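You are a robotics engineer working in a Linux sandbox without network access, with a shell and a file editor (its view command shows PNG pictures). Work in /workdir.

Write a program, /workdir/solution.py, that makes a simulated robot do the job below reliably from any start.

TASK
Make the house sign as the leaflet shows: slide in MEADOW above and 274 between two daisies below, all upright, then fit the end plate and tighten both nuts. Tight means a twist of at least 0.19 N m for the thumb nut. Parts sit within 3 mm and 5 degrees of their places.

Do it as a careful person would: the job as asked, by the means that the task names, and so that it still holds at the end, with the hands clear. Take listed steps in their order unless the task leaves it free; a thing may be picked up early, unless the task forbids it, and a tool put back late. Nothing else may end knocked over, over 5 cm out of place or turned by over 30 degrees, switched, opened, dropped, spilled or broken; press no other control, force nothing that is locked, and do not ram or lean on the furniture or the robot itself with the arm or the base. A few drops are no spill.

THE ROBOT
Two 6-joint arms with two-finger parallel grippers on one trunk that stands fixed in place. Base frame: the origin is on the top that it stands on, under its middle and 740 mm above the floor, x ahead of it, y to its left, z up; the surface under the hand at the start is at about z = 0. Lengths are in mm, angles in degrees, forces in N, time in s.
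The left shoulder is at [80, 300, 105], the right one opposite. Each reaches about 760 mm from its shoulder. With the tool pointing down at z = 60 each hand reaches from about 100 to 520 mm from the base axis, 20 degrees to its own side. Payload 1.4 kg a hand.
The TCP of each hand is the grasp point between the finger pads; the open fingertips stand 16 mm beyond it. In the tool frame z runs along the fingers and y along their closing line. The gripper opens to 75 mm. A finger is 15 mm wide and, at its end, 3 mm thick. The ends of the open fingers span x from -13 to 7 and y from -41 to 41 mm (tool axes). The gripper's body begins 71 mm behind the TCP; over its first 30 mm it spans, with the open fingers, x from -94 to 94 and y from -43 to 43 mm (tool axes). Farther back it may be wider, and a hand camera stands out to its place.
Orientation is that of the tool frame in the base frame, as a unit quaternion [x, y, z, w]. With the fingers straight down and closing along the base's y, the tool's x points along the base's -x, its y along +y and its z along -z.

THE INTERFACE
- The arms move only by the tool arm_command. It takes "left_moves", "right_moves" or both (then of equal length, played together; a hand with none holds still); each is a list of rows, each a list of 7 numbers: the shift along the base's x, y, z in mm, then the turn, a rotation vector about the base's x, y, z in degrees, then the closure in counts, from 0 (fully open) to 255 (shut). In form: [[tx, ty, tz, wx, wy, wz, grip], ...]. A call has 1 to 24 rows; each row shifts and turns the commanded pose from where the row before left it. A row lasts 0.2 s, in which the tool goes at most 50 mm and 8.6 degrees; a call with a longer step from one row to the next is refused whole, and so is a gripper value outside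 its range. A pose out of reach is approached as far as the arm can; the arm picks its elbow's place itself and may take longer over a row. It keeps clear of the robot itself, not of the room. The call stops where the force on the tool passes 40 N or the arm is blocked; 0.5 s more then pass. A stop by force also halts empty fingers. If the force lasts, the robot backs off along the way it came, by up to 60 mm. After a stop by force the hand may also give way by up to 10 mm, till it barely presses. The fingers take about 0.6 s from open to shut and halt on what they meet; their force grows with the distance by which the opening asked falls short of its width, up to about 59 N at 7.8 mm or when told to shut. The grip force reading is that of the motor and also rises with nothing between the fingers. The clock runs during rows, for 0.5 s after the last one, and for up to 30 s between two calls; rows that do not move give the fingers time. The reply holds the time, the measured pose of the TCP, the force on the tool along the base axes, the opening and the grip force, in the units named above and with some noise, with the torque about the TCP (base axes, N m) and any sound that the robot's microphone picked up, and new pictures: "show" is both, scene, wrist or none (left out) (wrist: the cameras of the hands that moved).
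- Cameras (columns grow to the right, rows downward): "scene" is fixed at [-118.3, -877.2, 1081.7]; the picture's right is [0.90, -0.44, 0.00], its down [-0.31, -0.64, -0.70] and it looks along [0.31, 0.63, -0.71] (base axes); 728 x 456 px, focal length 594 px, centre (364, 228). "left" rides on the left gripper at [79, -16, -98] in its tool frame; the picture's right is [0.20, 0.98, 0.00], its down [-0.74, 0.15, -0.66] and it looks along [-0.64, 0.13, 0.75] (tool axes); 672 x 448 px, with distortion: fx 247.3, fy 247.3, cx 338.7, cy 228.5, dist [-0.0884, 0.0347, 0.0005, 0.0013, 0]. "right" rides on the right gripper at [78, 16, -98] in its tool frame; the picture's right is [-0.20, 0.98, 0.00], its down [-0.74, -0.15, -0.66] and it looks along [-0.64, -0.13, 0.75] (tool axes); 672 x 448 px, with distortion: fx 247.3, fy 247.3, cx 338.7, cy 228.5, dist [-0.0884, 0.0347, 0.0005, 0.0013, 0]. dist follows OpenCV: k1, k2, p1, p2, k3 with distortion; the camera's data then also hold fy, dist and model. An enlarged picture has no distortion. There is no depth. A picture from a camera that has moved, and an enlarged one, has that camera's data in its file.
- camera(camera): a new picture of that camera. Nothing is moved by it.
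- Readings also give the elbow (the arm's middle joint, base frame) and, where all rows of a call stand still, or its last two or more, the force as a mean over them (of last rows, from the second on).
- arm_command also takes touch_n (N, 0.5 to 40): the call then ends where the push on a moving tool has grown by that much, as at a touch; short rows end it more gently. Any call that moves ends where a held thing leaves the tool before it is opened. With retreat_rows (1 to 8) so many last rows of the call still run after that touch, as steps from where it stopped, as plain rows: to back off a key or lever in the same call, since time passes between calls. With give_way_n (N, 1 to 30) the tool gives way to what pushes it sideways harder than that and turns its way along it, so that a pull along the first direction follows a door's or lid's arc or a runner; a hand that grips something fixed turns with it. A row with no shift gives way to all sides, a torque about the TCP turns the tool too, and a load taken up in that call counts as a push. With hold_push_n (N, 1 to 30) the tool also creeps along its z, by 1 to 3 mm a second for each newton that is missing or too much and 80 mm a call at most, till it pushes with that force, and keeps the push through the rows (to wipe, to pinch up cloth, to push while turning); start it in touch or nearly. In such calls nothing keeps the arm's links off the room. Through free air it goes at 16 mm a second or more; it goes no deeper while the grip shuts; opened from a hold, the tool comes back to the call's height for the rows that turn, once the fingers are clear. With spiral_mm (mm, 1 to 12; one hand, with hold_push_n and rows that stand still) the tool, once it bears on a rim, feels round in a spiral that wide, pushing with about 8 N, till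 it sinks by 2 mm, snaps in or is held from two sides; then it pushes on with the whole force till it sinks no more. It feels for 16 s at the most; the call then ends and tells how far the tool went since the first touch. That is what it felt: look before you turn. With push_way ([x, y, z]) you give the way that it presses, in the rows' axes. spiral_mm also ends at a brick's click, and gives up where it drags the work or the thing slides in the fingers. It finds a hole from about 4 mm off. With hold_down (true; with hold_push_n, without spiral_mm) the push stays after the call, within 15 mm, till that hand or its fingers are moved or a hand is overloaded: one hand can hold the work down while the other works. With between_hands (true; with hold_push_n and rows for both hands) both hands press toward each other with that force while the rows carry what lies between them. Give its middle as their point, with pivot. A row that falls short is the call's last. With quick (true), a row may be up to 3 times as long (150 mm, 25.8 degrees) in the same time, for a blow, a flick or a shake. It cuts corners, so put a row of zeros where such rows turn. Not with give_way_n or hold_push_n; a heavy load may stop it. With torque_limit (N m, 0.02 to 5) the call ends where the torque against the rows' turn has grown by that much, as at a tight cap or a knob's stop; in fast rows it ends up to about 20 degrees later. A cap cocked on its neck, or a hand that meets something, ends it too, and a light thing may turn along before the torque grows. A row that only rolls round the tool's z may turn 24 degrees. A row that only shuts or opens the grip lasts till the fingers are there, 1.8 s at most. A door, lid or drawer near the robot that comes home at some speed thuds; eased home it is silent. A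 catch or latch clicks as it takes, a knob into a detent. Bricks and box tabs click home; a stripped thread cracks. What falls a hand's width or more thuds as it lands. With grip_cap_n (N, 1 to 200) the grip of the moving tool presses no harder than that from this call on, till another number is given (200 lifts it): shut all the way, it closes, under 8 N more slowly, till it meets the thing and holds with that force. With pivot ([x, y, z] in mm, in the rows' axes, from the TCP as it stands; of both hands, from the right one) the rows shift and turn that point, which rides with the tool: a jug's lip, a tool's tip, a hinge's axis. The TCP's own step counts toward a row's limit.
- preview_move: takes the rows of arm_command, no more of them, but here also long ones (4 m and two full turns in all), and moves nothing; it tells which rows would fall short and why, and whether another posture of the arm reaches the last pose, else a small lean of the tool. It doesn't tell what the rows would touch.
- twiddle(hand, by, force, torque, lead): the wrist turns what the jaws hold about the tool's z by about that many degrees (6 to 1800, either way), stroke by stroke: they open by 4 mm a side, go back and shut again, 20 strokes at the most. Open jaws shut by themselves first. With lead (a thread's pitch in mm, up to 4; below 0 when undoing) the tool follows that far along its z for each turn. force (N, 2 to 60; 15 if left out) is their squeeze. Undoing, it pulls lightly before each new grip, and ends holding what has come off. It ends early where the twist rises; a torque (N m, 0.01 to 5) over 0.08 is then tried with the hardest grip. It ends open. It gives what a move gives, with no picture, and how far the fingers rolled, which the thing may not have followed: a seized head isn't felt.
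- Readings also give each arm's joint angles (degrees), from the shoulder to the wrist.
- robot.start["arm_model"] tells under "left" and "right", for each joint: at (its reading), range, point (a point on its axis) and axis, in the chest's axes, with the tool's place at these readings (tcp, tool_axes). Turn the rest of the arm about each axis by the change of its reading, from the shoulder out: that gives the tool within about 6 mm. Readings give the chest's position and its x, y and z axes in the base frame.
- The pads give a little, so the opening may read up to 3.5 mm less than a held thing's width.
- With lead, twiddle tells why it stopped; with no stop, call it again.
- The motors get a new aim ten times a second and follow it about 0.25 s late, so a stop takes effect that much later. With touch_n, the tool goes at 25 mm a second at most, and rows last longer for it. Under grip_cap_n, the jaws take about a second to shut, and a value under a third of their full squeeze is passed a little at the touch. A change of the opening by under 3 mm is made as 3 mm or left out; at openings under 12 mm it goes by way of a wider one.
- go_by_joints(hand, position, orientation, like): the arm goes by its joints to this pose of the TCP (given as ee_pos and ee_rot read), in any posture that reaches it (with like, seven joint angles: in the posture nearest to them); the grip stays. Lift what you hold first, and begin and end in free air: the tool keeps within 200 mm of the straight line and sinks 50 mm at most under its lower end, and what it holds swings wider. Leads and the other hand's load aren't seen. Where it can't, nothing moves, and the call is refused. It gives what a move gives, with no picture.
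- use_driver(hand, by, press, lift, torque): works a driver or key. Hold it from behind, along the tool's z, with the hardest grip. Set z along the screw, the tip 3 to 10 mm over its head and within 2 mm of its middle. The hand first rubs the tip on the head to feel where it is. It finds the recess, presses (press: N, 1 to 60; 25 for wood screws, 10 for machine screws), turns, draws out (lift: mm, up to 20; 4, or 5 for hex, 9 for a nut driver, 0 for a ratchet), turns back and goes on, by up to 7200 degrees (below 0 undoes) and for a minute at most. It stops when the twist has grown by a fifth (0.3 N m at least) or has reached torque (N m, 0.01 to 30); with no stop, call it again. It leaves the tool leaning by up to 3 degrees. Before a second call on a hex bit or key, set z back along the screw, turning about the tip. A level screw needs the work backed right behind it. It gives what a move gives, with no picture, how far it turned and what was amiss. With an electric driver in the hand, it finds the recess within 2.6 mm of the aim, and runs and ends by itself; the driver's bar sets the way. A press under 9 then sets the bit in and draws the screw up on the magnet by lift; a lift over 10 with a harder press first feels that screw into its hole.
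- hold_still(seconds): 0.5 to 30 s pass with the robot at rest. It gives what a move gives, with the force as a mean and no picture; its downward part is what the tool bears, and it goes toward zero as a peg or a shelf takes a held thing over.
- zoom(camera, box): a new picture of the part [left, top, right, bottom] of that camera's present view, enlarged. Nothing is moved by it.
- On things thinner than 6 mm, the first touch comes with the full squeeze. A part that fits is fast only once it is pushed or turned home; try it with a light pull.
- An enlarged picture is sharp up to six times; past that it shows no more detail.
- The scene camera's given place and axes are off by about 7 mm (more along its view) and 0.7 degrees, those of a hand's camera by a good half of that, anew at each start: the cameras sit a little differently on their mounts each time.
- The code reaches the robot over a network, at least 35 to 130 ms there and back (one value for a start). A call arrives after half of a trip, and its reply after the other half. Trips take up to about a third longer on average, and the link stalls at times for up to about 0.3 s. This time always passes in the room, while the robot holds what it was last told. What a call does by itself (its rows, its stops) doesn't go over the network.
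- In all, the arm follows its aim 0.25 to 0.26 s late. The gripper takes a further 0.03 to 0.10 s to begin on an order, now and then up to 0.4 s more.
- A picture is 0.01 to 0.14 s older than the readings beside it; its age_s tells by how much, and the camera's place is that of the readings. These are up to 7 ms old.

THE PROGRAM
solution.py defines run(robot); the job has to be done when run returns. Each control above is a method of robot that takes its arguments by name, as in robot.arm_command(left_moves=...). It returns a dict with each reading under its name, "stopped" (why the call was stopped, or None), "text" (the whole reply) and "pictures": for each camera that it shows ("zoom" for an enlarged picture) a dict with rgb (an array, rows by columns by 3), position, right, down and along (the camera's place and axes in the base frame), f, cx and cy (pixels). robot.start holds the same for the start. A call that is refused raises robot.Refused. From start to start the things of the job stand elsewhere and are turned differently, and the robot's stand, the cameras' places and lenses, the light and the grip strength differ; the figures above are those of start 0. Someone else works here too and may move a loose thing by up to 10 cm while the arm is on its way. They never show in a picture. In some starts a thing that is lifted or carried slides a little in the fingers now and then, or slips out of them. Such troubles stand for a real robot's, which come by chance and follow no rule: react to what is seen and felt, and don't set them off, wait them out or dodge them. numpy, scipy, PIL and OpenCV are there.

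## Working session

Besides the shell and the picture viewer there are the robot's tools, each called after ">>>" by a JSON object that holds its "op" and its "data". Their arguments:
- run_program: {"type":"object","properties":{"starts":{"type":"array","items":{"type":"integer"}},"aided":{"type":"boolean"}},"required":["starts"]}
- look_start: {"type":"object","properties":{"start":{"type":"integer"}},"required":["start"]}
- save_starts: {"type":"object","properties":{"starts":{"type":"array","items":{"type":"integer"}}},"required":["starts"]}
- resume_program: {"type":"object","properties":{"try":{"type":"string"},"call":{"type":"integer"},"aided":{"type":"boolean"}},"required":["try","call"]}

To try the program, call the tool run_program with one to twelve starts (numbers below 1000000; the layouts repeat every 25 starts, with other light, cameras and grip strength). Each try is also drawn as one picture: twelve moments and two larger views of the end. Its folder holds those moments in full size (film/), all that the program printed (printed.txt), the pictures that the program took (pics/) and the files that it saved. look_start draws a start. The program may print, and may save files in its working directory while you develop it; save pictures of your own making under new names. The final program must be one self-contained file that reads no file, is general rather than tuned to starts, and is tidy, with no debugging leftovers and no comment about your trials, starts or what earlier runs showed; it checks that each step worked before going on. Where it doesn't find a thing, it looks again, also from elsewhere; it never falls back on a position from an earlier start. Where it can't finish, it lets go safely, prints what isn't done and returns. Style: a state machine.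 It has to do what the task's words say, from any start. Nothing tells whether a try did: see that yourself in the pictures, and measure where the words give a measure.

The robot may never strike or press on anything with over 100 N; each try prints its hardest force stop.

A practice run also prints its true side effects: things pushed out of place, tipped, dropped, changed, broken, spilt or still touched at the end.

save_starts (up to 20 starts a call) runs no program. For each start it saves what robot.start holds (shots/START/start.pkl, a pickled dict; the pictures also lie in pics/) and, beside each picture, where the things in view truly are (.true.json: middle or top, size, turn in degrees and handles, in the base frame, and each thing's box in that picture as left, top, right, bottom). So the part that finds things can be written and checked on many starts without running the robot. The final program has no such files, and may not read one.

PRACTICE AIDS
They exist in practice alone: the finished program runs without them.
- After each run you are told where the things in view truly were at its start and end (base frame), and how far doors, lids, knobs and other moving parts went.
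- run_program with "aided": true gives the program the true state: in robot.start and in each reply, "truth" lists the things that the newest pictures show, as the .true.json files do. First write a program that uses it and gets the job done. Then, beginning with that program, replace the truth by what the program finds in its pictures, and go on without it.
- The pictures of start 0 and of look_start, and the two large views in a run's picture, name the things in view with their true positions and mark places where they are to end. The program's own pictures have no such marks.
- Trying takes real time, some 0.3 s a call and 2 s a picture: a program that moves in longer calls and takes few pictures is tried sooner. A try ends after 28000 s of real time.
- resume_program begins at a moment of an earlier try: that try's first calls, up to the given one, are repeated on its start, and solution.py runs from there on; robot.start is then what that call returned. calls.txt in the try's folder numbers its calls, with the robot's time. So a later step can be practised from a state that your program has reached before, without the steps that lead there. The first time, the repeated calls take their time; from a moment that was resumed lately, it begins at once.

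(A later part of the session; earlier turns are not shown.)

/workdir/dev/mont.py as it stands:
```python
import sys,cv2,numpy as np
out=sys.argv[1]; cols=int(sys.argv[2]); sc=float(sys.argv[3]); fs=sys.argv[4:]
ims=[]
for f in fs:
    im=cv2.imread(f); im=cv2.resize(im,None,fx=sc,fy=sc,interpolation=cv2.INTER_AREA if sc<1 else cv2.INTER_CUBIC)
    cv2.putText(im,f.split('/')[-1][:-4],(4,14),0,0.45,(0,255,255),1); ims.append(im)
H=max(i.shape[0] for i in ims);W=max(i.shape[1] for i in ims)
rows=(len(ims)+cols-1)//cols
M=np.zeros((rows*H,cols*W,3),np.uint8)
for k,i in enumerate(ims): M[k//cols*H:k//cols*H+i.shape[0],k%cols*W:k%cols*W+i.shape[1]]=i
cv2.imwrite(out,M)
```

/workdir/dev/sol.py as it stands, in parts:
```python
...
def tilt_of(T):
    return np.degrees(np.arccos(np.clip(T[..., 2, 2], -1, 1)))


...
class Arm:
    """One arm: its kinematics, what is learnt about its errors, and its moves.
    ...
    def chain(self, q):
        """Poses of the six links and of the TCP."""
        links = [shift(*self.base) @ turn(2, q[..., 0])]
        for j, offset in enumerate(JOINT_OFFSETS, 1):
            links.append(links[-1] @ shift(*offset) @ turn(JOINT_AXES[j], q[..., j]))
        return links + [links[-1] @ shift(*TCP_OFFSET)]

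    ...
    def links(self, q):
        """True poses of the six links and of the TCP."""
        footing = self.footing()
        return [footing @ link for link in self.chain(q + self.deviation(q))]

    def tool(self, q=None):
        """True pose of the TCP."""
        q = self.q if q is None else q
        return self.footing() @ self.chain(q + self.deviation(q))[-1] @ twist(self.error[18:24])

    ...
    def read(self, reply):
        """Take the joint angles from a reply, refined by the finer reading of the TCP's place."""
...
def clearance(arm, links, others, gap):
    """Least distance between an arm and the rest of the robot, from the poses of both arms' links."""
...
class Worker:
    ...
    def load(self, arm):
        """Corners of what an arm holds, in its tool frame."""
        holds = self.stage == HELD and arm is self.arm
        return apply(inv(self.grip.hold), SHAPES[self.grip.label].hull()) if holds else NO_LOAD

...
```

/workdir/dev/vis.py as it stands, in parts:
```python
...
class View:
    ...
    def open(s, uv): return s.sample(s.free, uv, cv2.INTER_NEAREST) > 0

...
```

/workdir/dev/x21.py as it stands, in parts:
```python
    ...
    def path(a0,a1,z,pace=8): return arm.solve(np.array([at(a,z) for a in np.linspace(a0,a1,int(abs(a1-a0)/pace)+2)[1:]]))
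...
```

```bash
cd /workdir/dev; cat > g50.py <<'EOF'
import sys,pickle,numpy as np,glob
sys.path.insert(0,'/workdir/dev')
from harness import *
import sol; from sol import *
np.set_printoptions(precision=1,suppress=True,linewidth=160)
def world(run):
    d=pickle.load(open(f'../tmp/room/{run}.pkl','rb'))
    class R: start=d['start']; Refused=Refused
    arms=[Arm(R,n) for n in ('left','right')]
    for a,e in zip(arms,d['errors']): a.error=e
    return arms
def show(run,idx,name='left'):
    arms=world(run); st,calls=load(run)
    for i in idx:
        n,kw,r=calls[i-1]
        if isinstance(r,tuple) or 'left_ee_pos' not in r: continue
        for a in arms: a.read(r)
        a,o=arms if name=='left' else arms[::-1]
        print(run,i,'tool',a.tool()[:3,3],'tilt %.0f'%(180-tilt_of(a.tool())),'gap',a.gap,'read %.1f true %.1f'%(clearance(a,a.chain(a.q),o.chain(o.q),a.gap),clearance(a,a.links(a.q),o.links(o.q),a.gap)),'F',r[name+'_wrist_force'],'M',r[name+'_moment'],'q',a.q, 'foot',a.error[24:27])
if __name__=='__main__':
    show('029_start11',range(175,182))
    show('029_start1',range(255,265))
    show('029_start1',range(279,293))
EOF
python g50.py | cut -c1-230
```

```text
029_start11 175 tool [164.4 278.8  75.4] tilt 30 gap 0.0 read 13.3 true 11.3 F [0.8, 0.2, 0.0] M [0.03, 0.0, -0.02] q [ -7.8   1.9 127.7  79.    2.5  -4.6] foot [ 7.5 -0.1  0.3]
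029_start11 176 tool [164.  278.7  75.5] tilt 30 gap 71.0 read 13.1 true 11.1 F [1.9, -0.1, -0.3] M [-0.03, -0.02, 0.01] q [ -7.7   1.7 127.8  79.    2.6  -4.6] foot [ 7.5 -0.1  0.3]
029_start11 178 tool [161.2 279.7  36.7] tilt 31 gap 71.0 read 5.1 true 2.6 F [-0.1, -0.3, 0.8] M [0.02, -0.01, 0.01] q [ -7.5   6.8 133.1  69.5   2.5  -4.6] foot [ 7.5 -0.1  0.3]
029_start11 179 tool [161.2 279.8  30.7] tilt 31 gap 70.7 read 4.6 true 2.1 F [-0.9, -1.9, 12.6] M [0.39, -1.36, -0.27] q [ -7.6   7.7 133.7  68.    2.4  -4.8] foot [ 7.5 -0.1  0.3]
029_start11 180 tool [161.2 279.4  30.6] tilt 31 gap 70.7 read 4.9 true 2.3 F [0.4, -1.1, 11.7] M [0.35, -1.26, -0.27] q [ -7.8   7.8 133.7  68.    2.4  -4.9] foot [ 7.5 -0.1  0.3]
029_start11 181 tool [159.3 280.2  33.2] tilt 31 gap 74.7 read 4.4 true 1.9 F [0.4, 0.1, 0.8] M [0.01, 0.06, 0.01] q [ -7.7   7.7 133.6  68.8   2.3  -4.9] foot [ 7.5 -0.1  0.3]
029_start1 255 tool [140.8 233.2  74.6] tilt 38 gap 0.0 read 25.0 true 22.7 F [0.6, -0.1, 0.1] M [0.02, 0.0, -0.02] q [ -8.5   3.6 131.6  78.6  15.  -18.8] foot [6.1 2.4 0.3]
029_start1 256 tool [140.3 233.2  74.8] tilt 38 gap 71.1 read 10.8 true 5.9 F [0.0, -0.2, 0.3] M [0.02, 0.0, -0.01] q [ -8.3   3.4 131.7  78.6  15.1 -18.8] foot [6.1 2.4 0.3]
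029_start1 258 tool [142.5 232.6  41.3] tilt 38 gap 70.8 read 17.4 true 10.7 F [2.1, -2.4, 12.8] M [0.94, -1.02, -0.45] q [ -8.5   8.9 135.   70.1  15.1 -19.1] foot [6.1 2.4 0.3]
029_start1 259 tool [142.6 232.6  41.8] tilt 38 gap 70.8 read 17.3 true 10.6 F [3.2, -3.1, 12.7] M [1.05, -1.06, -0.49] q [ -8.5   9.4 134.7  70.4  15.  -19.1] foot [6.1 2.4 0.3]
029_start1 260 tool [142.5 232.8  41.6] tilt 38 gap 70.5 read 17.2 true 10.6 F [3.5, -3.4, 13.8] M [1.14, -1.2, -0.55] q [ -8.5   9.5 134.7  70.4  15.  -19.1] foot [6.1 2.4 0.3]
029_start1 261 tool [142.4 232.9  41.7] tilt 38 gap 70.5 read 17.1 true 10.5 F [3.1, -3.4, 14.5] M [1.18, -1.21, -0.61] q [ -8.5   9.5 134.7  70.4  15.  -19.1] foot [6.1 2.4 0.3]
029_start1 262 tool [142.5 232.8  41.7] tilt 38 gap 70.5 read 17.2 true 10.5 F [4.3, -2.7, 14.6] M [1.23, -1.27, -0.6] q [ -8.5   9.5 134.7  70.4  15.  -19.1] foot [6.1 2.4 0.3]
029_start1 263 tool [142.4 232.9  42.2] tilt 38 gap 70.8 read 16.9 true 10.3 F [4.1, -2.5, 12.9] M [1.12, -1.14, -0.56] q [ -8.5   9.5 134.6  70.6  15.  -19. ] foot [6.1 2.4 0.3]
029_start1 264 tool [142.3 233.   42.3] tilt 39 gap 70.5 read 16.8 true 10.2 F [4.6, -2.7, 15.2] M [1.16, -1.2, -0.6] q [ -8.5   9.8 134.5  70.7  15.  -18.9] foot [6.1 2.4 0.3]
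029_start1 279 tool [237.9 509.5 211.7] tilt 9 gap 74.7 read 94.7 true 89.2 F [0.0, -0.6, 0.0] M [-0.01, 0.02, 0.01] q [50.   4.8 78.7 85.5  0.1  0.5] foot [6.1 2.4 0.3]
029_start1 280 tool [121.7 181.9  69.3] tilt 31 gap 50.7 read 18.3 true 13.8 F [1.1, -1.2, 0.0] M [-0.01, 0.03, -0.01] q [-68.9  11.  119.3  79.1  -1.3   6.1] foot [6.1 2.4 0.3]
029_start1 282 tool [121.6 183.1  31.1] tilt 31 gap 50.7 read 21.7 true 14.6 F [0.5, -0.3, 0.4] M [0.04, -0.02, 0.02] q [-69.1  15.3 123.9  70.2  -1.5   6. ] foot [6.1 2.4 0.3]
029_start1 283 tool [122.7 183.2  31.4] tilt 31 gap 50.7 read 21.9 true 14.6 F [-0.3, -1.7, -1.2] M [0.04, 0.03, 0.0] q [-69.   14.6 124.2  69.9  -1.7   6.2] foot [6.1 2.4 0.3]
029_start1 284 tool [121.4 184.   19.3] tilt 31 gap 50.4 read 21.9 true 19.6 F [0.7, -2.5, 5.6] M [-0.07, -0.13, -0.07] q [-69.3  16.4 125.5  67.2  -1.7   5.9] foot [6.1 2.4 0.3]
029_start1 285 tool [121.9 184.1  19.3] tilt 31 gap 50.4 read 22.3 true 20.0 F [-0.5, -2.9, 5.5] M [0.02, -0.15, -0.06] q [-69.1  16.8 125.3  67.4  -1.7   6. ] foot [6.1 2.4 0.3]
029_start1 286 tool [121.9 184.6  19.4] tilt 31 gap 33.9 read 22.0 true 19.7 F [-0.3, -0.6, 5.1] M [-0.12, -0.11, -0.02] q [-69.1  16.7 125.4  67.4  -1.8   5.9] foot [6.1 2.4 0.3]
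029_start1 287 tool [123.8 182.8  72.1] tilt 31 gap 33.9 read 19.6 true 15.1 F [0.2, -0.5, -0.7] M [-0.05, 0.01, 0.04] q [-68.7  10.2 119.2  79.5  -1.9   6.3] foot [6.1 2.4 0.3]
029_start1 288 tool [133.6 127.8  73.3] tilt 30 gap 33.9 read 58.9 true 54.4 F [1.1, -0.9, 0.1] M [0.03, 0.02, 0.01] q [-33.4  -5.3 133.1  64.9  27.2 -57.7] foot [6.1 2.4 0.3]
029_start1 290 tool [132.4 128.4  54.7] tilt 35 gap 33.9 read 54.4 true 50.9 F [0.1, -0.2, 0.3] M [0.05, 0.0, 0.01] q [-31.4   0.5 135.5  61.2  30.3 -54. ] foot [6.1 2.4 0.3]
029_start1 291 tool [131.9 127.8  47. ] tilt 35 gap 33.9 read 52.0 true 49.6 F [0.3, 3.5, 10.8] M [0.32, -1.02, 0.25] q [-31.3   2.2 136.4  59.3  30.8 -54. ] foot [6.1 2.4 0.3]
029_start1 292 tool [131.8 127.7  47.2] tilt 35 gap 33.9 read 52.1 true 49.7 F [0.0, 2.4, 11.3] M [0.31, -0.94, 0.19] q [-31.3   2.2 136.4  59.4  30.8 -54. ] foot [6.1 2.4 0.3]
```

```bash
cd /workdir/dev; R=../runs/029_start11; python mont.py ../tmp/a.png 3 0.8 $R/dbg/v024* $R/dbg/v025* $R/dbg/v030* ; ls $R/film; python - <<'EOF'
import json,glob,numpy as np
for s in range(25):
    f=glob.glob(f'/workdir/shots/{s}/*scene*.true.json')+glob.glob(f'/workdir/shots/{s}/pics/*scene*.true.json')
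    t=json.load(open(f[0])); t=t if isinstance(t,list) else t.get('things',t)
    out=[]
    for k in t:
        nm=k['name']; p=np.array(k.get('middle',k.get('top')))
        if not any(w in nm for w in ('letter','daisy','two','seven','four','nut','plate')): continue
        d=[np.hypot(p[0]-80,p[1]-300),np.hypot(p[0]-80,p[1]+300),np.hypot(p[0],p[1])]
        if min(d[:2])<150 or d[2]<170 or min(d[:2])>600: out.append(f"{nm.replace(' tile','').replace('letter ','').replace('number ','')}({p[0]:.0f},{p[1]:.0f})")
    print(s,' '.join(out))
EOF
```

```text
00_0s.png
01_14s.png
02_37s.png
03_88s.png
04_111s.png
05_159s.png
06_191s.png
07_225s.png
08_267s.png
09_319s.png
10_379s.png
11_422s.pngTraceback (most recent call last):
  File "<stdin>", line 9, in <module>
IndexError: too many indices for array: array is 0-dimensional, but 1 were indexed
```

```bash
cd /workdir; grep -n -A12 -E "^drag |-- drag" runs/02[3-9]*/log.txt | grep -E "drag|pressed|grip " | cut -c1-200 | head -80; ls shots/0 shots/0/* | head -20
```

```text
runs/024_start12/log.txt:104:-- drag A #148 278s
runs/024_start12/log.txt-105-pressed [-56.2 -21.1  -0. ] [ 1.3  0.1 -2.2] 0.12 [-3.2, -2.2, 3.5] 30.00
runs/024_start12/log.txt-106-dragged [ 6.2  3.3 -3.1] 1.31 [2.9, 0.7, 1.0]
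runs/024_start12/log.txt-108-grip right 35.00 30 4.36 [ 577. -108.    0.]
runs/024_start12/log.txt:190:-- drag A #208 357s
runs/024_start12/log.txt-191-pressed [-66.8  44.   -0. ] [ 6.1  0.9 -0.3] 1.98 [-0.9, 0.0, 2.6] 30.00
runs/024_start12/log.txt-192-dragged [11.8 -1.6 -1.9] 3.10 [1.5, -1.2, 2.1]
runs/024_start12/log.txt-194-grip right 35.00 30 4.68 [ 593.1 -131.8    0. ]
runs/024_start12/log.txt:227:-- drag A #234 390s
runs/024_start12/log.txt-228-pressed [-70.6  37.6  -0. ] [7.6 1.2 0.9] 2.33 [0.8, 0.7, 5.5] 30.00
runs/024_start12/log.txt-229-dragged [15.5  1.4  0.4] 3.81 [3.1, 0.3, 3.0]
runs/024_start12/log.txt-231-grip right 35.00 30 4.35 [533.8 -97.4   0. ]
runs/024_start12/log.txt:384:-- drag O #385 571s
runs/024_start12/log.txt-385-pressed [-116.9   27.2   -0. ] [ 3.4 -1.4  1.6] 1.83 [-1.9, 0.0, 0.2] 50.00
runs/024_start12/log.txt-386-dragged [ 7.9 -2.   2.4] 2.81 [2.2, -1.4, -0.8]
runs/024_start12/log.txt-388-grip left 35.00 30 4.57 [622.9 173.5   0. ]
runs/027_start4/log.txt:397:drag left 1.07 0.00 30.00 -60.00
runs/027_start4/log.txt:401:-- drag daisy #514 723s
runs/027_start4/log.txt-402-pressed [-55.6 -22.5  -0. ] [6.  4.7 1.2] 1.97 [1.6, 2.0, 4.8] 30.00
runs/027_start4/log.txt-403-dragged [8.8 5.3 2.5] 2.76 [2.6, 1.8, -0.1]
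runs/027_start4/log.txt-405-grip left 55.00 30 10.17 [498.1 650.4   0. ]
runs/027_start7/log.txt:149:drag left 0.68 0.00 20.00 -30.00
runs/027_start7/log.txt-158-grip left 55.00 41 9.46 [658.4 372.    0. ]
runs/029_start1/log.txt:171:drag right 0.52 77.11 10.00 90.00
runs/029_start1/log.txt:175:-- drag W #270 545s
runs/029_start1/log.txt-176-pressed [-13.4 -58.5  -0. ] [-0.9  0.4  5.4] 0.83 [0.9, 2.6, 5.8] 10.00
runs/029_start1/log.txt-177-dragged [ 2.5 17.9  5.5] 4.41 [0.9, 3.6, 2.1]
runs/029_start1/log.txt-179-grip left 35.00 -30 5.42 [119.9 186.5   0. ]
runs/029_start11/log.txt:106:drag left 0.67 191.22 20.00 180.00
runs/029_start11/log.txt:110:-- drag D #184 453s
runs/029_start11/log.txt-111-pressed [39.9 -2.6 -0. ] [1.9 0.9 2.3] 0.35 [3.3, 2.1, 12.0] 20.00
runs/029_start11/log.txt-112-dragged [-9.  -0.3 -3.8] 2.78 [-2.4, 1.1, 1.3]
runs/029_start11/log.txt-114-grip left 35.00 -15 0.93 [182.8 275.7   0. ]
runs/029_start11/log.txt-118-grip left 55.00 -37 15.70 [156.  281.5   0. ]
runs/029_start11/log.txt:119:drag left 0.67 191.61 20.00 180.00
runs/029_start11/log.txt:123:-- drag D #193 469s
runs/029_start11/log.txt-124-pressed [39.9 -2.4 -0. ] [ 0.9 -0.   2.5] 0.60 [5.5, 1.2, 16.5] 20.00
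runs/029_start11/log.txt-125-dragged [-16.9   0.8  -3.8] 4.38 [-2.7, 0.7, 2.4]
runs/029_start11/log.txt-127-grip left 35.00 -15 3.80 [177.5 278.    0. ]
runs/029_start11/log.txt-131-grip left 55.00 -30 15.46 [156.  280.8   0. ]
runs/029_start11/log.txt:132:drag left 0.67 191.54 20.00 180.00
runs/029_start11/log.txt:136:-- drag D #204 485s
runs/029_start11/log.txt-137-pressed [39.9 -2.4 -0. ] [0.5 0.6 2. ] 1.17 [5.7, 0.9, 21.0] 20.00
runs/029_start11/log.txt-138-dragged [-20.4   1.3  -4.9] 5.52 [-4.2, 0.9, 3.0]
runs/029_start11/log.txt-140-grip left 35.00 -30 6.37 [174.6 278.2   0. ]
runs/029_start11/log.txt-148-grip left 55.00 -30 15.30 [156.2 280.6   0. ]
runs/029_start4/log.txt:348:drag left 1.09 393.00 30.00 60.00
runs/029_start4/log.txt:352:-- drag daisy #476 749s
runs/029_start4/log.txt-353-pressed [-50.3 -32.7  -0. ] [5.7 4.1 2.3] 2.42 [3.2, 1.4, 5.3] 30.00
runs/029_start4/log.txt-354-dragged [8.6 7.1 3.5] 3.36 [3.6, 2.2, 1.3]
runs/029_start4/log.txt-356-grip left 55.00 30 4.62 [502.7 642.9   0. ]
runs/029_start7/log.txt:646:drag left 31.30 0.10 60.00 90.00
runs/029_start7/log.txt-655-grip left 24.50 30 80.18 [587.5 238.2   0. ]
runs/029_start7/log.txt:656:drag left 64.25 -0.03 50.00 270.00
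runs/029_start7/log.txt-665-grip left 24.50 41 103.34 [578.4 143.3  -3.9]
shots/0/start.pkl

shots/0:
pics
start.pkl

shots/0/pics:
000_left.json
000_left.png
000_left.true.json
000_right.json
000_right.png
000_right.true.json
000_scene.json
000_scene.png
000_scene.true.json
```

View /workdir/runs/029_start11/film.png

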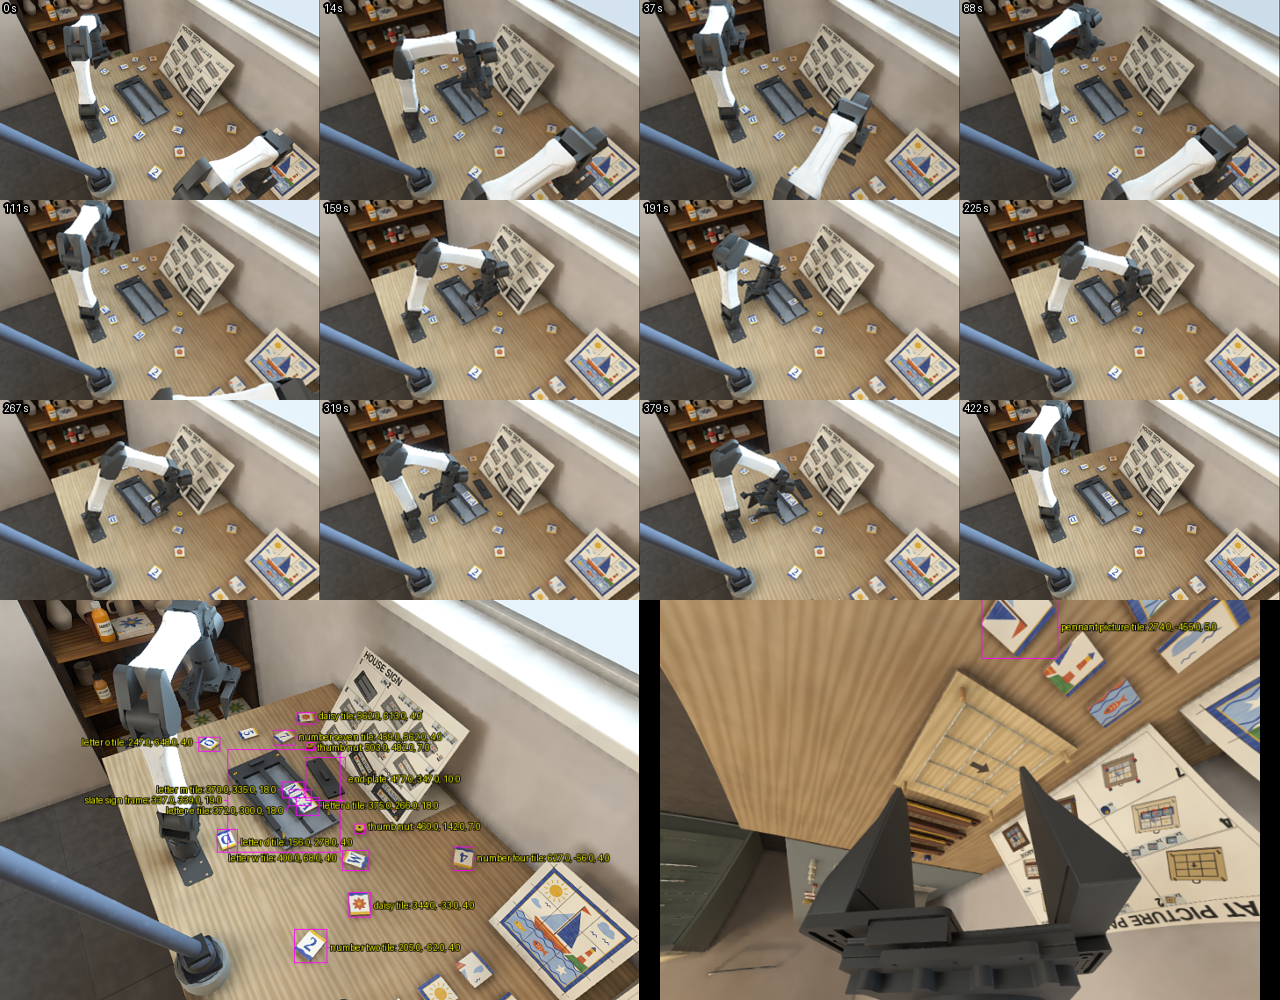

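```bash
cd /workdir; cat src/f_world.py; grep -n "marks" runs/029_start*/log.txt | cut -c1-260
```

```text
# ---------------------------------------------------------------- what is known of the table

SYMMETRY = {"plate": 180, "nut": 0.001}
CELL = 5.0
MAP_X, MAP_Y = np.arange(-150, 850, CELL), np.arange(-900, 900, CELL)


def motions(T):
    """The six small motions of a frame, as rows of shift, spin and a point on the spin's axis."""
    return np.c_[np.kron(np.eye(2), T[:3, :3].T), np.tile(T[:3, 3], (6, 1))]


def felt_at(T, rows):
    """The twists that such motions give to a pose, as columns."""
    shifts = rows[:, :3] + np.cross(np.radians(rows[:, 3:6]), T[:3, 3] - rows[:, 6:])
    return np.c_[shifts @ T[:3, :3], rows[:, 3:6] @ T[:3, :3]].T


class HandEye:
    """A hand camera at the moment of one picture."""
    UNSTEADY = np.array([1, 1, 1, 0.2, 0.2, 0.2])

    def __init__(self, arm):
        self.owner, self.q, self.terms, self.known_for = arm, arm.q, arm.error_terms(arm.q), None

    def camera(self):
        arm = self.owner
        if self.known_for is not arm.error:
            links = arm.footing() @ arm.chain(self.q + (self.terms * arm.error[:18].reshape(3, 6)).sum(0))
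            tool = links[-1] @ twist(arm.error[18:24])
            joints = np.tile([motions(link)[3 + axis] for link, axis in zip(links, JOINT_AXES)], (3, 1))
            joints[:, 3:6] *= self.terms.reshape(18, 1)
            self.motions = np.vstack([joints, motions(tool), motions(shift(*arm.base))])
            self.pose, self.known_for = tool @ arm.mount, arm.error
        return self.pose


class SceneEye:
    """The fixed camera, with the error of its given pose."""
    UNSTEADY = np.array([1, 1, 3, 0.05, 0.05, 0.05])
    ERROR_MEAN, ERROR_SPREAD = np.zeros(6), np.array([6, 6, 12, 0.6, 0.6, 0.6])

    def __init__(self, picture):
        axes = Rotation.from_matrix(np.c_[picture["right"], picture["down"], picture["along"]]).as_matrix()
        self.given, self.error, self.owner = pose(axes, picture["position"]), np.zeros(6), self
        self.motions = motions(self.given)

    def camera(self):
        return self.given @ twist(self.error)


class Mark:
    """A thing at one place of rest, with the fits that show it there."""

    def __init__(self, label, T):
        self.label, self.pose, self.sightings = label, flat(T[0, 3], T[1, 3], yaw_of(T)), []

    def facing(self, T):
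        """Of the poses that look alike, the one nearest to T."""
        period = SYMMETRY.get(self.label, 360)
        return self.pose @ turn(2, period * np.round((yaw_of(T) - yaw_of(self.pose)) / period))

    def matches(self, T, within):
        return apart(self.pose, T) < within and abs(wrap(yaw_of(T) - yaw_of(self.facing(T)))) < 3 + within / 4

    def add(self, fit):
        wobble = felt_at(fit.pose, motions(fit.eye.camera())) * fit.eye.UNSTEADY
        floor = np.array([0.3, 0.3, 0.3 + 0.004 * length(fit.in_camera[:3, 3]), 0.3, 0.3, 0.1])
        spread = inv(fit.information + 1e-4 * np.eye(6)) + wobble @ wobble.T + np.diag(floor ** 2)
        self.sightings = self.sightings[:20] + self.sightings[20:][-50:] + [(fit, inv(spread))]


class Perch(Mark):
    """A thing that lies on top of something or leans on it; it is of no use for the calibration."""

    def __init__(self, label, T):
        super().__init__(label, T)
        self.pose = T

    def add(self, fit):
        self.pose = fit.pose


def calibrate(owners, marks, rounds):
    """Adjust the errors of the arms and of the scene camera, and the marks, until all sightings agree."""
    edges = np.cumsum([0] + [len(owner.error) for owner in owners])
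    parts, n = {owner: slice(a, b) for owner, a, b in zip(owners, edges, edges[1:])}, edges[-1]
    stiffness = np.concatenate([owner.ERROR_SPREAD for owner in owners]) ** -2.0
    for _ in range(rounds):
        A, followers = np.diag(stiffness), []
        b = stiffness * np.concatenate([owner.ERROR_MEAN - owner.error for owner in owners])
        for mark in marks:
            N, g = np.diag(np.r_[np.zeros(n), [1e-6] * 3]), np.zeros(n + 3)
            for fit, weight in mark.sightings:
                eye, seen = fit.eye, fit.pose
                T = mark.facing(seen)
                residual, J = untwist(inv(T) @ seen), np.zeros((6, n + 3))
                J[:, parts[eye.owner]] = felt_at(T, eye.motions)
                J[:2, n:n + 2], J[5, n + 2] = -T[:2, :2].T, -1
                weighted = J.T @ weight / (1 + residual @ weight @ residual / 12)
                N, g = N + weighted @ J, g - weighted @ residual
            K = np.linalg.solve(N[n:, n:], np.c_[N[n:, :n], g[n:]])
            A, b = A + N[:n, :n] - N[:n, n:] @ K[:, :n], b + g[:n] - N[:n, n:] @ K[:, n]
            followers.append(K)
        step = np.linalg.solve(A, b)
        for owner in owners:
            owner.error = owner.error + step[parts[owner]]
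        for mark, K in zip(marks, followers):
            dx, dy, dyaw = K[:, n] - K[:, :n] @ step
            mark.pose = shift(dx, dy) @ mark.pose @ turn(2, dyaw)


def disc(radius):
    size = 2 * round(radius / CELL) + 1
    return cv2.getStructuringElement(cv2.MORPH_ELLIPSE, (size, size))


def distance_to(mask):
    return CELL * cv2.distanceTransform(np.uint8(~mask), cv2.DIST_L2, cv2.DIST_MASK_PRECISE)


def cells(points):
    """Map indices of points."""
    return tuple(np.clip(np.round((points[..., k] - axis[0]) / CELL), 0, len(axis) - 1).astype(int)
                 for k, axis in enumerate((MAP_X, MAP_Y)))


def footprint(T, half):
    local = (np.dstack(np.meshgrid(MAP_X, MAP_Y, indexing="ij")) - T[:2, 3]) @ levelled(T)[:2, :2]
    return (np.abs(local) < half).all(-1)


def mosaic(views, bare):
    """The table from above with colours counted from those of the `bare` cells, and where it is wood."""
    looks, wood = np.zeros((2, *bare.shape), np.float32)
    total = np.zeros((*bare.shape, 3), np.float32)
    for view in views:
        colour, seen = view.plan(inv(view.camera), MAP_X, MAP_Y)
        slant = np.hypot(MAP_X[:, None] - view.camera[0, 3], MAP_Y - view.camera[1, 3]) / view.camera[2, 3]
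        seen &= slant < 2.4
        if (seen & bare).sum() > 150:
            colour[..., 2] += colour[..., 1] / 2
            colour -= np.median(colour[seen & bare], 0)
            weight = seen * (1 + slant ** 2) ** -1.5
            looks += weight
            total += weight[..., None] * np.clip(colour, -0.6, 0.6)
            wood += weight * ((np.abs(colour[..., 2] - 0.05) < 0.125) & (np.abs(colour[..., 0] + 0.12) < 0.58))
    plan = Plan(total / np.maximum(looks, 1e-6)[..., None], looks > 0, MAP_X, MAP_Y)
    return plan, cv2.medianBlur(np.uint8(wood > 0.35 * looks), 3) > 0


def morph(mask, operation, radius):
    return cv2.morphologyEx(np.uint8(mask), operation, disc(radius)) > 0


def larger(mask, area):
    """The connected parts of a mask that cover more than an area."""
    _, parts, sizes, _ = cv2.connectedComponentsWithStats(np.uint8(mask))
    return mask & (sizes[parts, cv2.CC_STAT_AREA] * CELL ** 2 > area)


class Room:
    """Where the table is bare, and how high all that is not part of the job may stand.

    `heights` rise wherever no table is seen; `boards` holds the light things that lean away from the parts."""

    def __init__(self, plan, wood, world):
        arms, marks, things = world.arms, world.marks, world.covered(14)
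        chest = np.mean([arm.base for arm in arms], 0)
        feet = np.any([footprint(shift(*place), half) for place, half in
                       [(chest, (70, 60))] + [(arm.footing()[:3, 3] + arm.base, (50, 110)) for arm in arms]], 0)
        stand = footprint(shift(chest[0] - 30, chest[1]), (110, 330)) | feet
        parts = cv2.connectedComponents(np.uint8(morph(wood | things, cv2.MORPH_OPEN, 12)))[1]
        table = np.isin(parts, parts[things]) & (parts > 0)
        tall = morph(larger(~table & ~stand, 12000), cv2.MORPH_CLOSE, 30) & ~things & ~stand
        depth = distance_to(~tall) - distance_to(tall)
        self.heights = np.maximum(np.minimum(3 * (depth + 30), 12 * (depth + 6)), 10 * (~table & ~stand))
        among = np.zeros(wood.shape, np.uint8)
        places = np.c_[cells(np.array([mark.pose[:2, 3] for mark in marks]))[::-1]]
        cv2.fillConvexPoly(among, cv2.convexHull(places.astype(np.int32)), 1)
        self.table, self.afar = table, distance_to(among > 0)
        self.bare = table & ~feet & (self.heights < 1) & (self.afar < 45)
        light = plan.seen & (cv2.GaussianBlur(plan.colour[..., 0], (0, 0), 3) > -0.45)
        self.boards = self.slopes(tall, morph(larger(morph(tall & light, cv2.MORPH_OPEN, 30), 30000), cv2.MORPH_CLOSE, 80))

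    def slopes(self, tall, light):
        """Heights that rise away from the parts over all that is broad and light and has table in front of it."""
        mask = tall & light
        edges = np.dstack(np.gradient(cv2.GaussianBlur(np.float32(mask), (0, 0), 4)))
        away = max(turn(2, np.arange(0, 360, 5))[:, :2, 0],
                   key=lambda way: (np.maximum(edges @ way, 0) ** 8 * np.exp(-self.afar / 80)).sum())
        steps = np.arange(1, 30)[:, None] * away
        fronted = np.any([ndimage.shift(self.table, 3 * step, order=0) for step in steps], 0)
        mask = tall & morph(morph(mask & fronted, cv2.MORPH_OPEN, 40), cv2.MORPH_DILATE, 20)
        behind, heights = mask, 15.0 * mask
        for step in steps:
            behind = behind & ndimage.shift(mask, step, order=0, mode="nearest")
            heights += 2.1 * CELL * behind
        return cv2.dilate(heights, disc(10))

    def intrusion(self, points):
        """Mean depth of points (..., n, 3) under the heights."""
        return np.clip(self.heights[cells(points)] - np.maximum(points[..., 2], 0), 0, 200).mean(-1)

    def collision(self, points):
        """Greatest depth of points (..., n, 3) in the boards."""
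        return np.maximum(self.boards[cells(points)] - np.maximum(points[..., 2], 0), 0).max(-1)


# How far a pose may differ from the expected one, along and about the thing's own axes.
ROUGH, LEVEL, NEAR, ASKEW = (10, 10, 25, 3, 3, 8), (10, 10, 8, 1.5, 1.5, 5), (8, 8, 4, 1, 1, 8), (8, 8, 10, 15, 15, 8)
STEADY, IN_CHANNEL = (5, 5, 2, 0.4, 0.4, 2), (8, 1.5, 0.5, 0.5, 0.5, 3)
ON_STUD, ON_STUDS = (1, 1, 5, 1, 1, 1), (1, 1, 5, 3, 8, 1)


class World:
    """The arms, the cameras, and the marks of all things that have been found."""

    def __init__(self, robot):
        self.robot, self.arms = robot, [Arm(robot, "left"), Arm(robot, "right")]
        self.scene = SceneEye(robot.start["pictures"]["scene"])
        self.marks, self.former, self.last_seen = [], [], {}
        self.frame_label, self.room = "frame", None
        self.lenses = {arm: View(robot.start["pictures"][arm.name], None) for arm in self.arms}

    def look(self, arm=None, box=None):
        """A new view of a hand camera or of the scene camera, whole or a box of it enlarged."""
        name = arm.name if arm else "scene"
        reply = self.robot.camera(camera=name) if box is None else self.robot.zoom(camera=name, box=box)
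        picture = reply["pictures"][name if box is None else "zoom"]
        if not arm:
            return View(picture, self.scene)
        view = View(picture, HandEye(arm))
        hide_hand(view, arm.mount, arm.gap)
        return view

    def look_around(self, arm, label, place):
        """Fits of the things of a kind around a place, on the table or on top of others."""
        is_frame = label == self.frame_label
        for x, y, reach in [(0, 0, 140 + length(SHAPES[label].half)), *grid((-60, 60), (-60, 60), [90])]:
            middle = place + (x, y)
            view = self.close_up(arm, apply(shift(*middle), corners(box(-reach, reach, -reach, reach, 0, 20))))
            for base in (0,) if is_frame else (0, 18):
                fits = find(view, label, middle, reach, LEVEL if is_frame else ASKEW, base)
                note("around", view, fits, *[f"{fit.label} {fit.pose[:3, 3]}" for fit in fits])
                yield from (fit for fit in fits if fit.label == label and fit.share > (0.82 if is_frame else 0))

    def find_mount(self, arm, wide, close):
        """Find the camera's place on the hand from views of the open fingers, and mask them anew."""
        for view in wide + close:
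            view.free[:] = 1
        nominal = nominal_mount(arm.side)
        mounts = [untwist(inv(nominal) @ T) for T in (find_mount(view, arm.side) for view in wide) if T is not None]
        if not mounts:
            raise Setback(f"the {arm.name} camera does not show its fingers")
        arm.mount, arm.error = nominal @ twist(np.median(mounts, 0)), arm.error.copy()
        for view in wide + close:
            hide_hand(view, arm.mount, OPEN)

    def close_up(self, arm, points):
        """An enlarged view that holds some points, as far as the camera sees them."""
        lens = self.lenses[arm]
        uv = np.clip(lens.pixels(apply(inv(arm.tool() @ arm.mount), points)), 0, lens.size)
        half = np.clip((np.ptp(uv, axis=0) / lens.size).max(), 0.2, 0.9) * lens.size / 2
        middle = np.clip((uv.min(0) + uv.max(0)) / 2, half, lens.size - half)
        return self.look(arm, np.round(np.r_[middle - half, middle + half]).astype(int).tolist())

    @property
    def frame(self):
        return self.all(self.frame_label)[0]

    def all(self, label):
        return sorted((mark for mark in self.marks if mark.label == label), key=lambda mark: -len(mark.sightings))

    def record(self, fit, within):
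        """Add a fit to the mark that it matches, or else to a new one."""
        mark = next((mark for mark in self.all(fit.label) if mark.matches(fit.pose, within)), None)
        if mark is None:
            mark = Mark(fit.label, fit.pose)
            self.marks.append(mark)
        mark.add(fit)
        return mark

    def record_close(self, fit):
        """Record a fit that was made from near enough to tell whether the thing lies flat on the table."""
        if fit.pose[2, 3] > 6 or tilt_of(fit.pose) > 7:
            self.marks.append(Perch(fit.label, fit.pose))
        else:
            self.record(fit, 20)

    def retire(self, mark):
        """The thing has left this place; its sightings still serve the calibration."""
        if mark in self.marks:
            self.marks.remove(mark)
            self.last_seen[mark.label] = mark.pose
            self.former += [mark] * (len(mark.sightings) > 1)

    def close_frame(self):
        """From now on the frame is known with its end plate."""
        frame = self.frame
        self.frame_label = frame.label = "closed frame"

    def calibrate(self, rounds=2):
        calibrate([*self.arms, self.scene], [mark for mark in self.marks + self.former if mark.sightings], rounds)

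    def take_in_tiles(self, views):
        """Find the tiles in views, calibrating as they come, and sort the fits anew at the end."""
        for view in views:
            for fit in find(view, "M", view.camera[:2, 3], 2.4 * view.camera[2, 3], ROUGH):
                self.record(fit, 50)
            self.calibrate()
        fits = [fit for mark in self.marks if mark.label in WIDTHS for fit, _ in mark.sightings]
        self.marks = [mark for mark in self.marks if mark.label not in WIDTHS]
        for fit in sorted(fits, key=lambda fit: length(fit.in_camera[:3, 3])):
            if all(mark.matches(fit.pose, 35) for mark in self.marks if apart(mark.pose, fit.pose) < 35):
                self.record(fit, 35)
        self.calibrate(4)

    def covered(self, margin):
        return np.any([footprint(mark.pose, SHAPES[mark.label].half + margin) for mark in self.marks], 0)

    def take_in_others(self, plan, views, label, count):
        """Mark the places on a plan that the views best bear out as a frame, a plate or a nut."""
        places = plan.without(self.covered(3)).spot(label)
        table = [[fit_thing(view, label, place, LEVEL) for place in places] for view in views]
        borne = [list(filter(None, fits)) for fits in zip(*table) if any(fit and fit.share > 0.82 for fit in fits)]
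        for fits in sorted(borne, key=lambda fits: -sum(fit.share - 0.6 for fit in fits))[:count]:
            mark = Mark(label, max(fits, key=lambda fit: fit.count).pose)
            self.marks.append(mark)
            for fit in fits:
                if mark.matches(fit.pose, 20):
                    mark.add(fit)
        self.calibrate()

    def draw_map(self, views, labels):
        """From a mosaic of views, find the things that are no tiles, and the room."""
        tiles = [mark for mark in self.marks if mark.label in WIDTHS]
        if not tiles:
            raise Setback("no tile has been found")
        near, on = (np.any([footprint(tile.pose, reach) for tile in tiles], 0) for reach in (70, 40))
        plan, wood = mosaic(views, near & ~on)
        for label in labels:
            missing = (2 if label == "nut" else 1) - len(self.all(label))
            if missing > 0:
                self.take_in_others(plan, views, label, missing)
        self.room = Room(plan, wood, self)


def inside(mark, T, margin):
    """Whether a pose lies over a thing's footprint."""
    return (np.abs((inv(levelled(mark.pose)) @ T)[..., :2, 3]) < SHAPES[mark.label].half + margin).all(-1)
runs/029_start1/log.txt:2:marks frame:18 2:7 M:5 E:2 7:5 daisy:7 A:4 5:3 W:4 O:5 D:6 4:2 daisy:4 plate:16 nut:13 nut:12 [50.0, -50.0]
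runs/029_start11/log.txt:2:marks frame:17 2:8 daisy:9 M:5 W:7 O:4 7:5 E:5 A:4 D:5 daisy:5 4:3 5:2 plate:19 nut:12 nut:11 [50.0, -50.0]
runs/029_start4/log.txt:2:marks frame:16 W:8 4:8 E:2 O:6 M:5 7:5 D:5 2:7 daisy:4 daisy:3 5:2 A:1 plate:19 nut:14 nut:12 [50.0, -50.0]
runs/029_start6/log.txt:2:marks frame:20 2:7 5:4 M:3 W:7 7:7 4:7 E:4 daisy:3 D:4 O:5 daisy:5 A:3 plate:13 nut:13 nut:9 [30.0, -50.0]
runs/029_start7/log.txt:2:marks frame:23 D:4 M:5 2:5 W:4 5:2 daisy:5 daisy:6 A:3 7:6 E:5 O:2 4:1 plate:16 nut:13 [30.0, -50.0]
```

```bash
cd /workdir/dev; R=../runs/029_start7/dbg; python mont.py ../tmp/a.png 4 0.55 $R/v149* $R/v151* $R/v153* $R/v155* $R/v158* $R/v168* $R/v190* $R/v191* $R/v192* $R/v193* $R/v140* $R/v141*; sed -n '720,745p' ../runs/029_start7/log.txt | cut -c1-200; head -c 600 ../shots/0/pics/000_scene.true.json
```

```text
grip right 24.50 0 3.92 [ 442.8 -141.8   19.7]
-- approach nut #883 1434s
measure v191 None 1.00/96
-- choose nut #886 1440s
grip right 24.50 0 4.02 [ 460.2 -172.2    0. ]
-- approach nut #886 1443s
measure v192 0.95/91
at [ 1.5 -2.6  0.8  0.   0.  -0. ]
-- grasp nut #888 1446s
lowered [ 0.2 -0.2  0.4] 0.13 [0.0, 0.4, 1.7]
gap 22.10 24.50
-- carry nut #893 1450s
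to False [225. -50.   0.] 0.00
-- put_down nut #894 1457s
hold v193 0.98/56 [-0.7 -0.  -0.9 -0.1  0.3 -0. ]
lowered [-0.4 -0.5  1.2] 0.15 [0.9, 0.8, 3.3]
-- choose nut #900 1463s
grip left 24.50 0 0.89 [224.5 -50.5   0. ]
-- approach nut #900 1465s
measure v194 1.00/96
at [ 0.5 -0.7  1.   0.   0.   0. ]
-- grasp nut #903 1471s
lowered [-1.2  0.2  0. ] 0.19 [0.8, 0.2, 0.5]
gap 23.50 24.50
-- carry nut #908 1475s
to True [131.  -67.4  38. ] 150.00
{"time_s": 0.0, "things": [{"name": "slate sign frame", "centre": [258.0, 13.0, 19.0], "size": [320.0, 160.0, 38.0], "yaw": -180.0, "tilt": 0, "foot_top_z": [0.0, 38.0], "box": [262, 216, 410, 301]}, {"name": "letter m tile", "centre": [425.0, -220.0, 4.0], "size": [35.0, 55.0, 8.0], "yaw": -133.0, "tilt": 0, "foot_top_z": [0.0, 8.0], "box": [432, 290, 459, 308]}, {"name": "letter e tile", "centre": [183.0, 236.0, 4.0], "size": [35.0, 55.0, 8.0], "yaw": -132.0, "tilt": 0, "foot_top_z": [0.0, 8.0], "box": [262, 199, 287, 213]}, {"name": "letter a tile", "centre": [275.0, 332.0, 4.0], "size": [3
```

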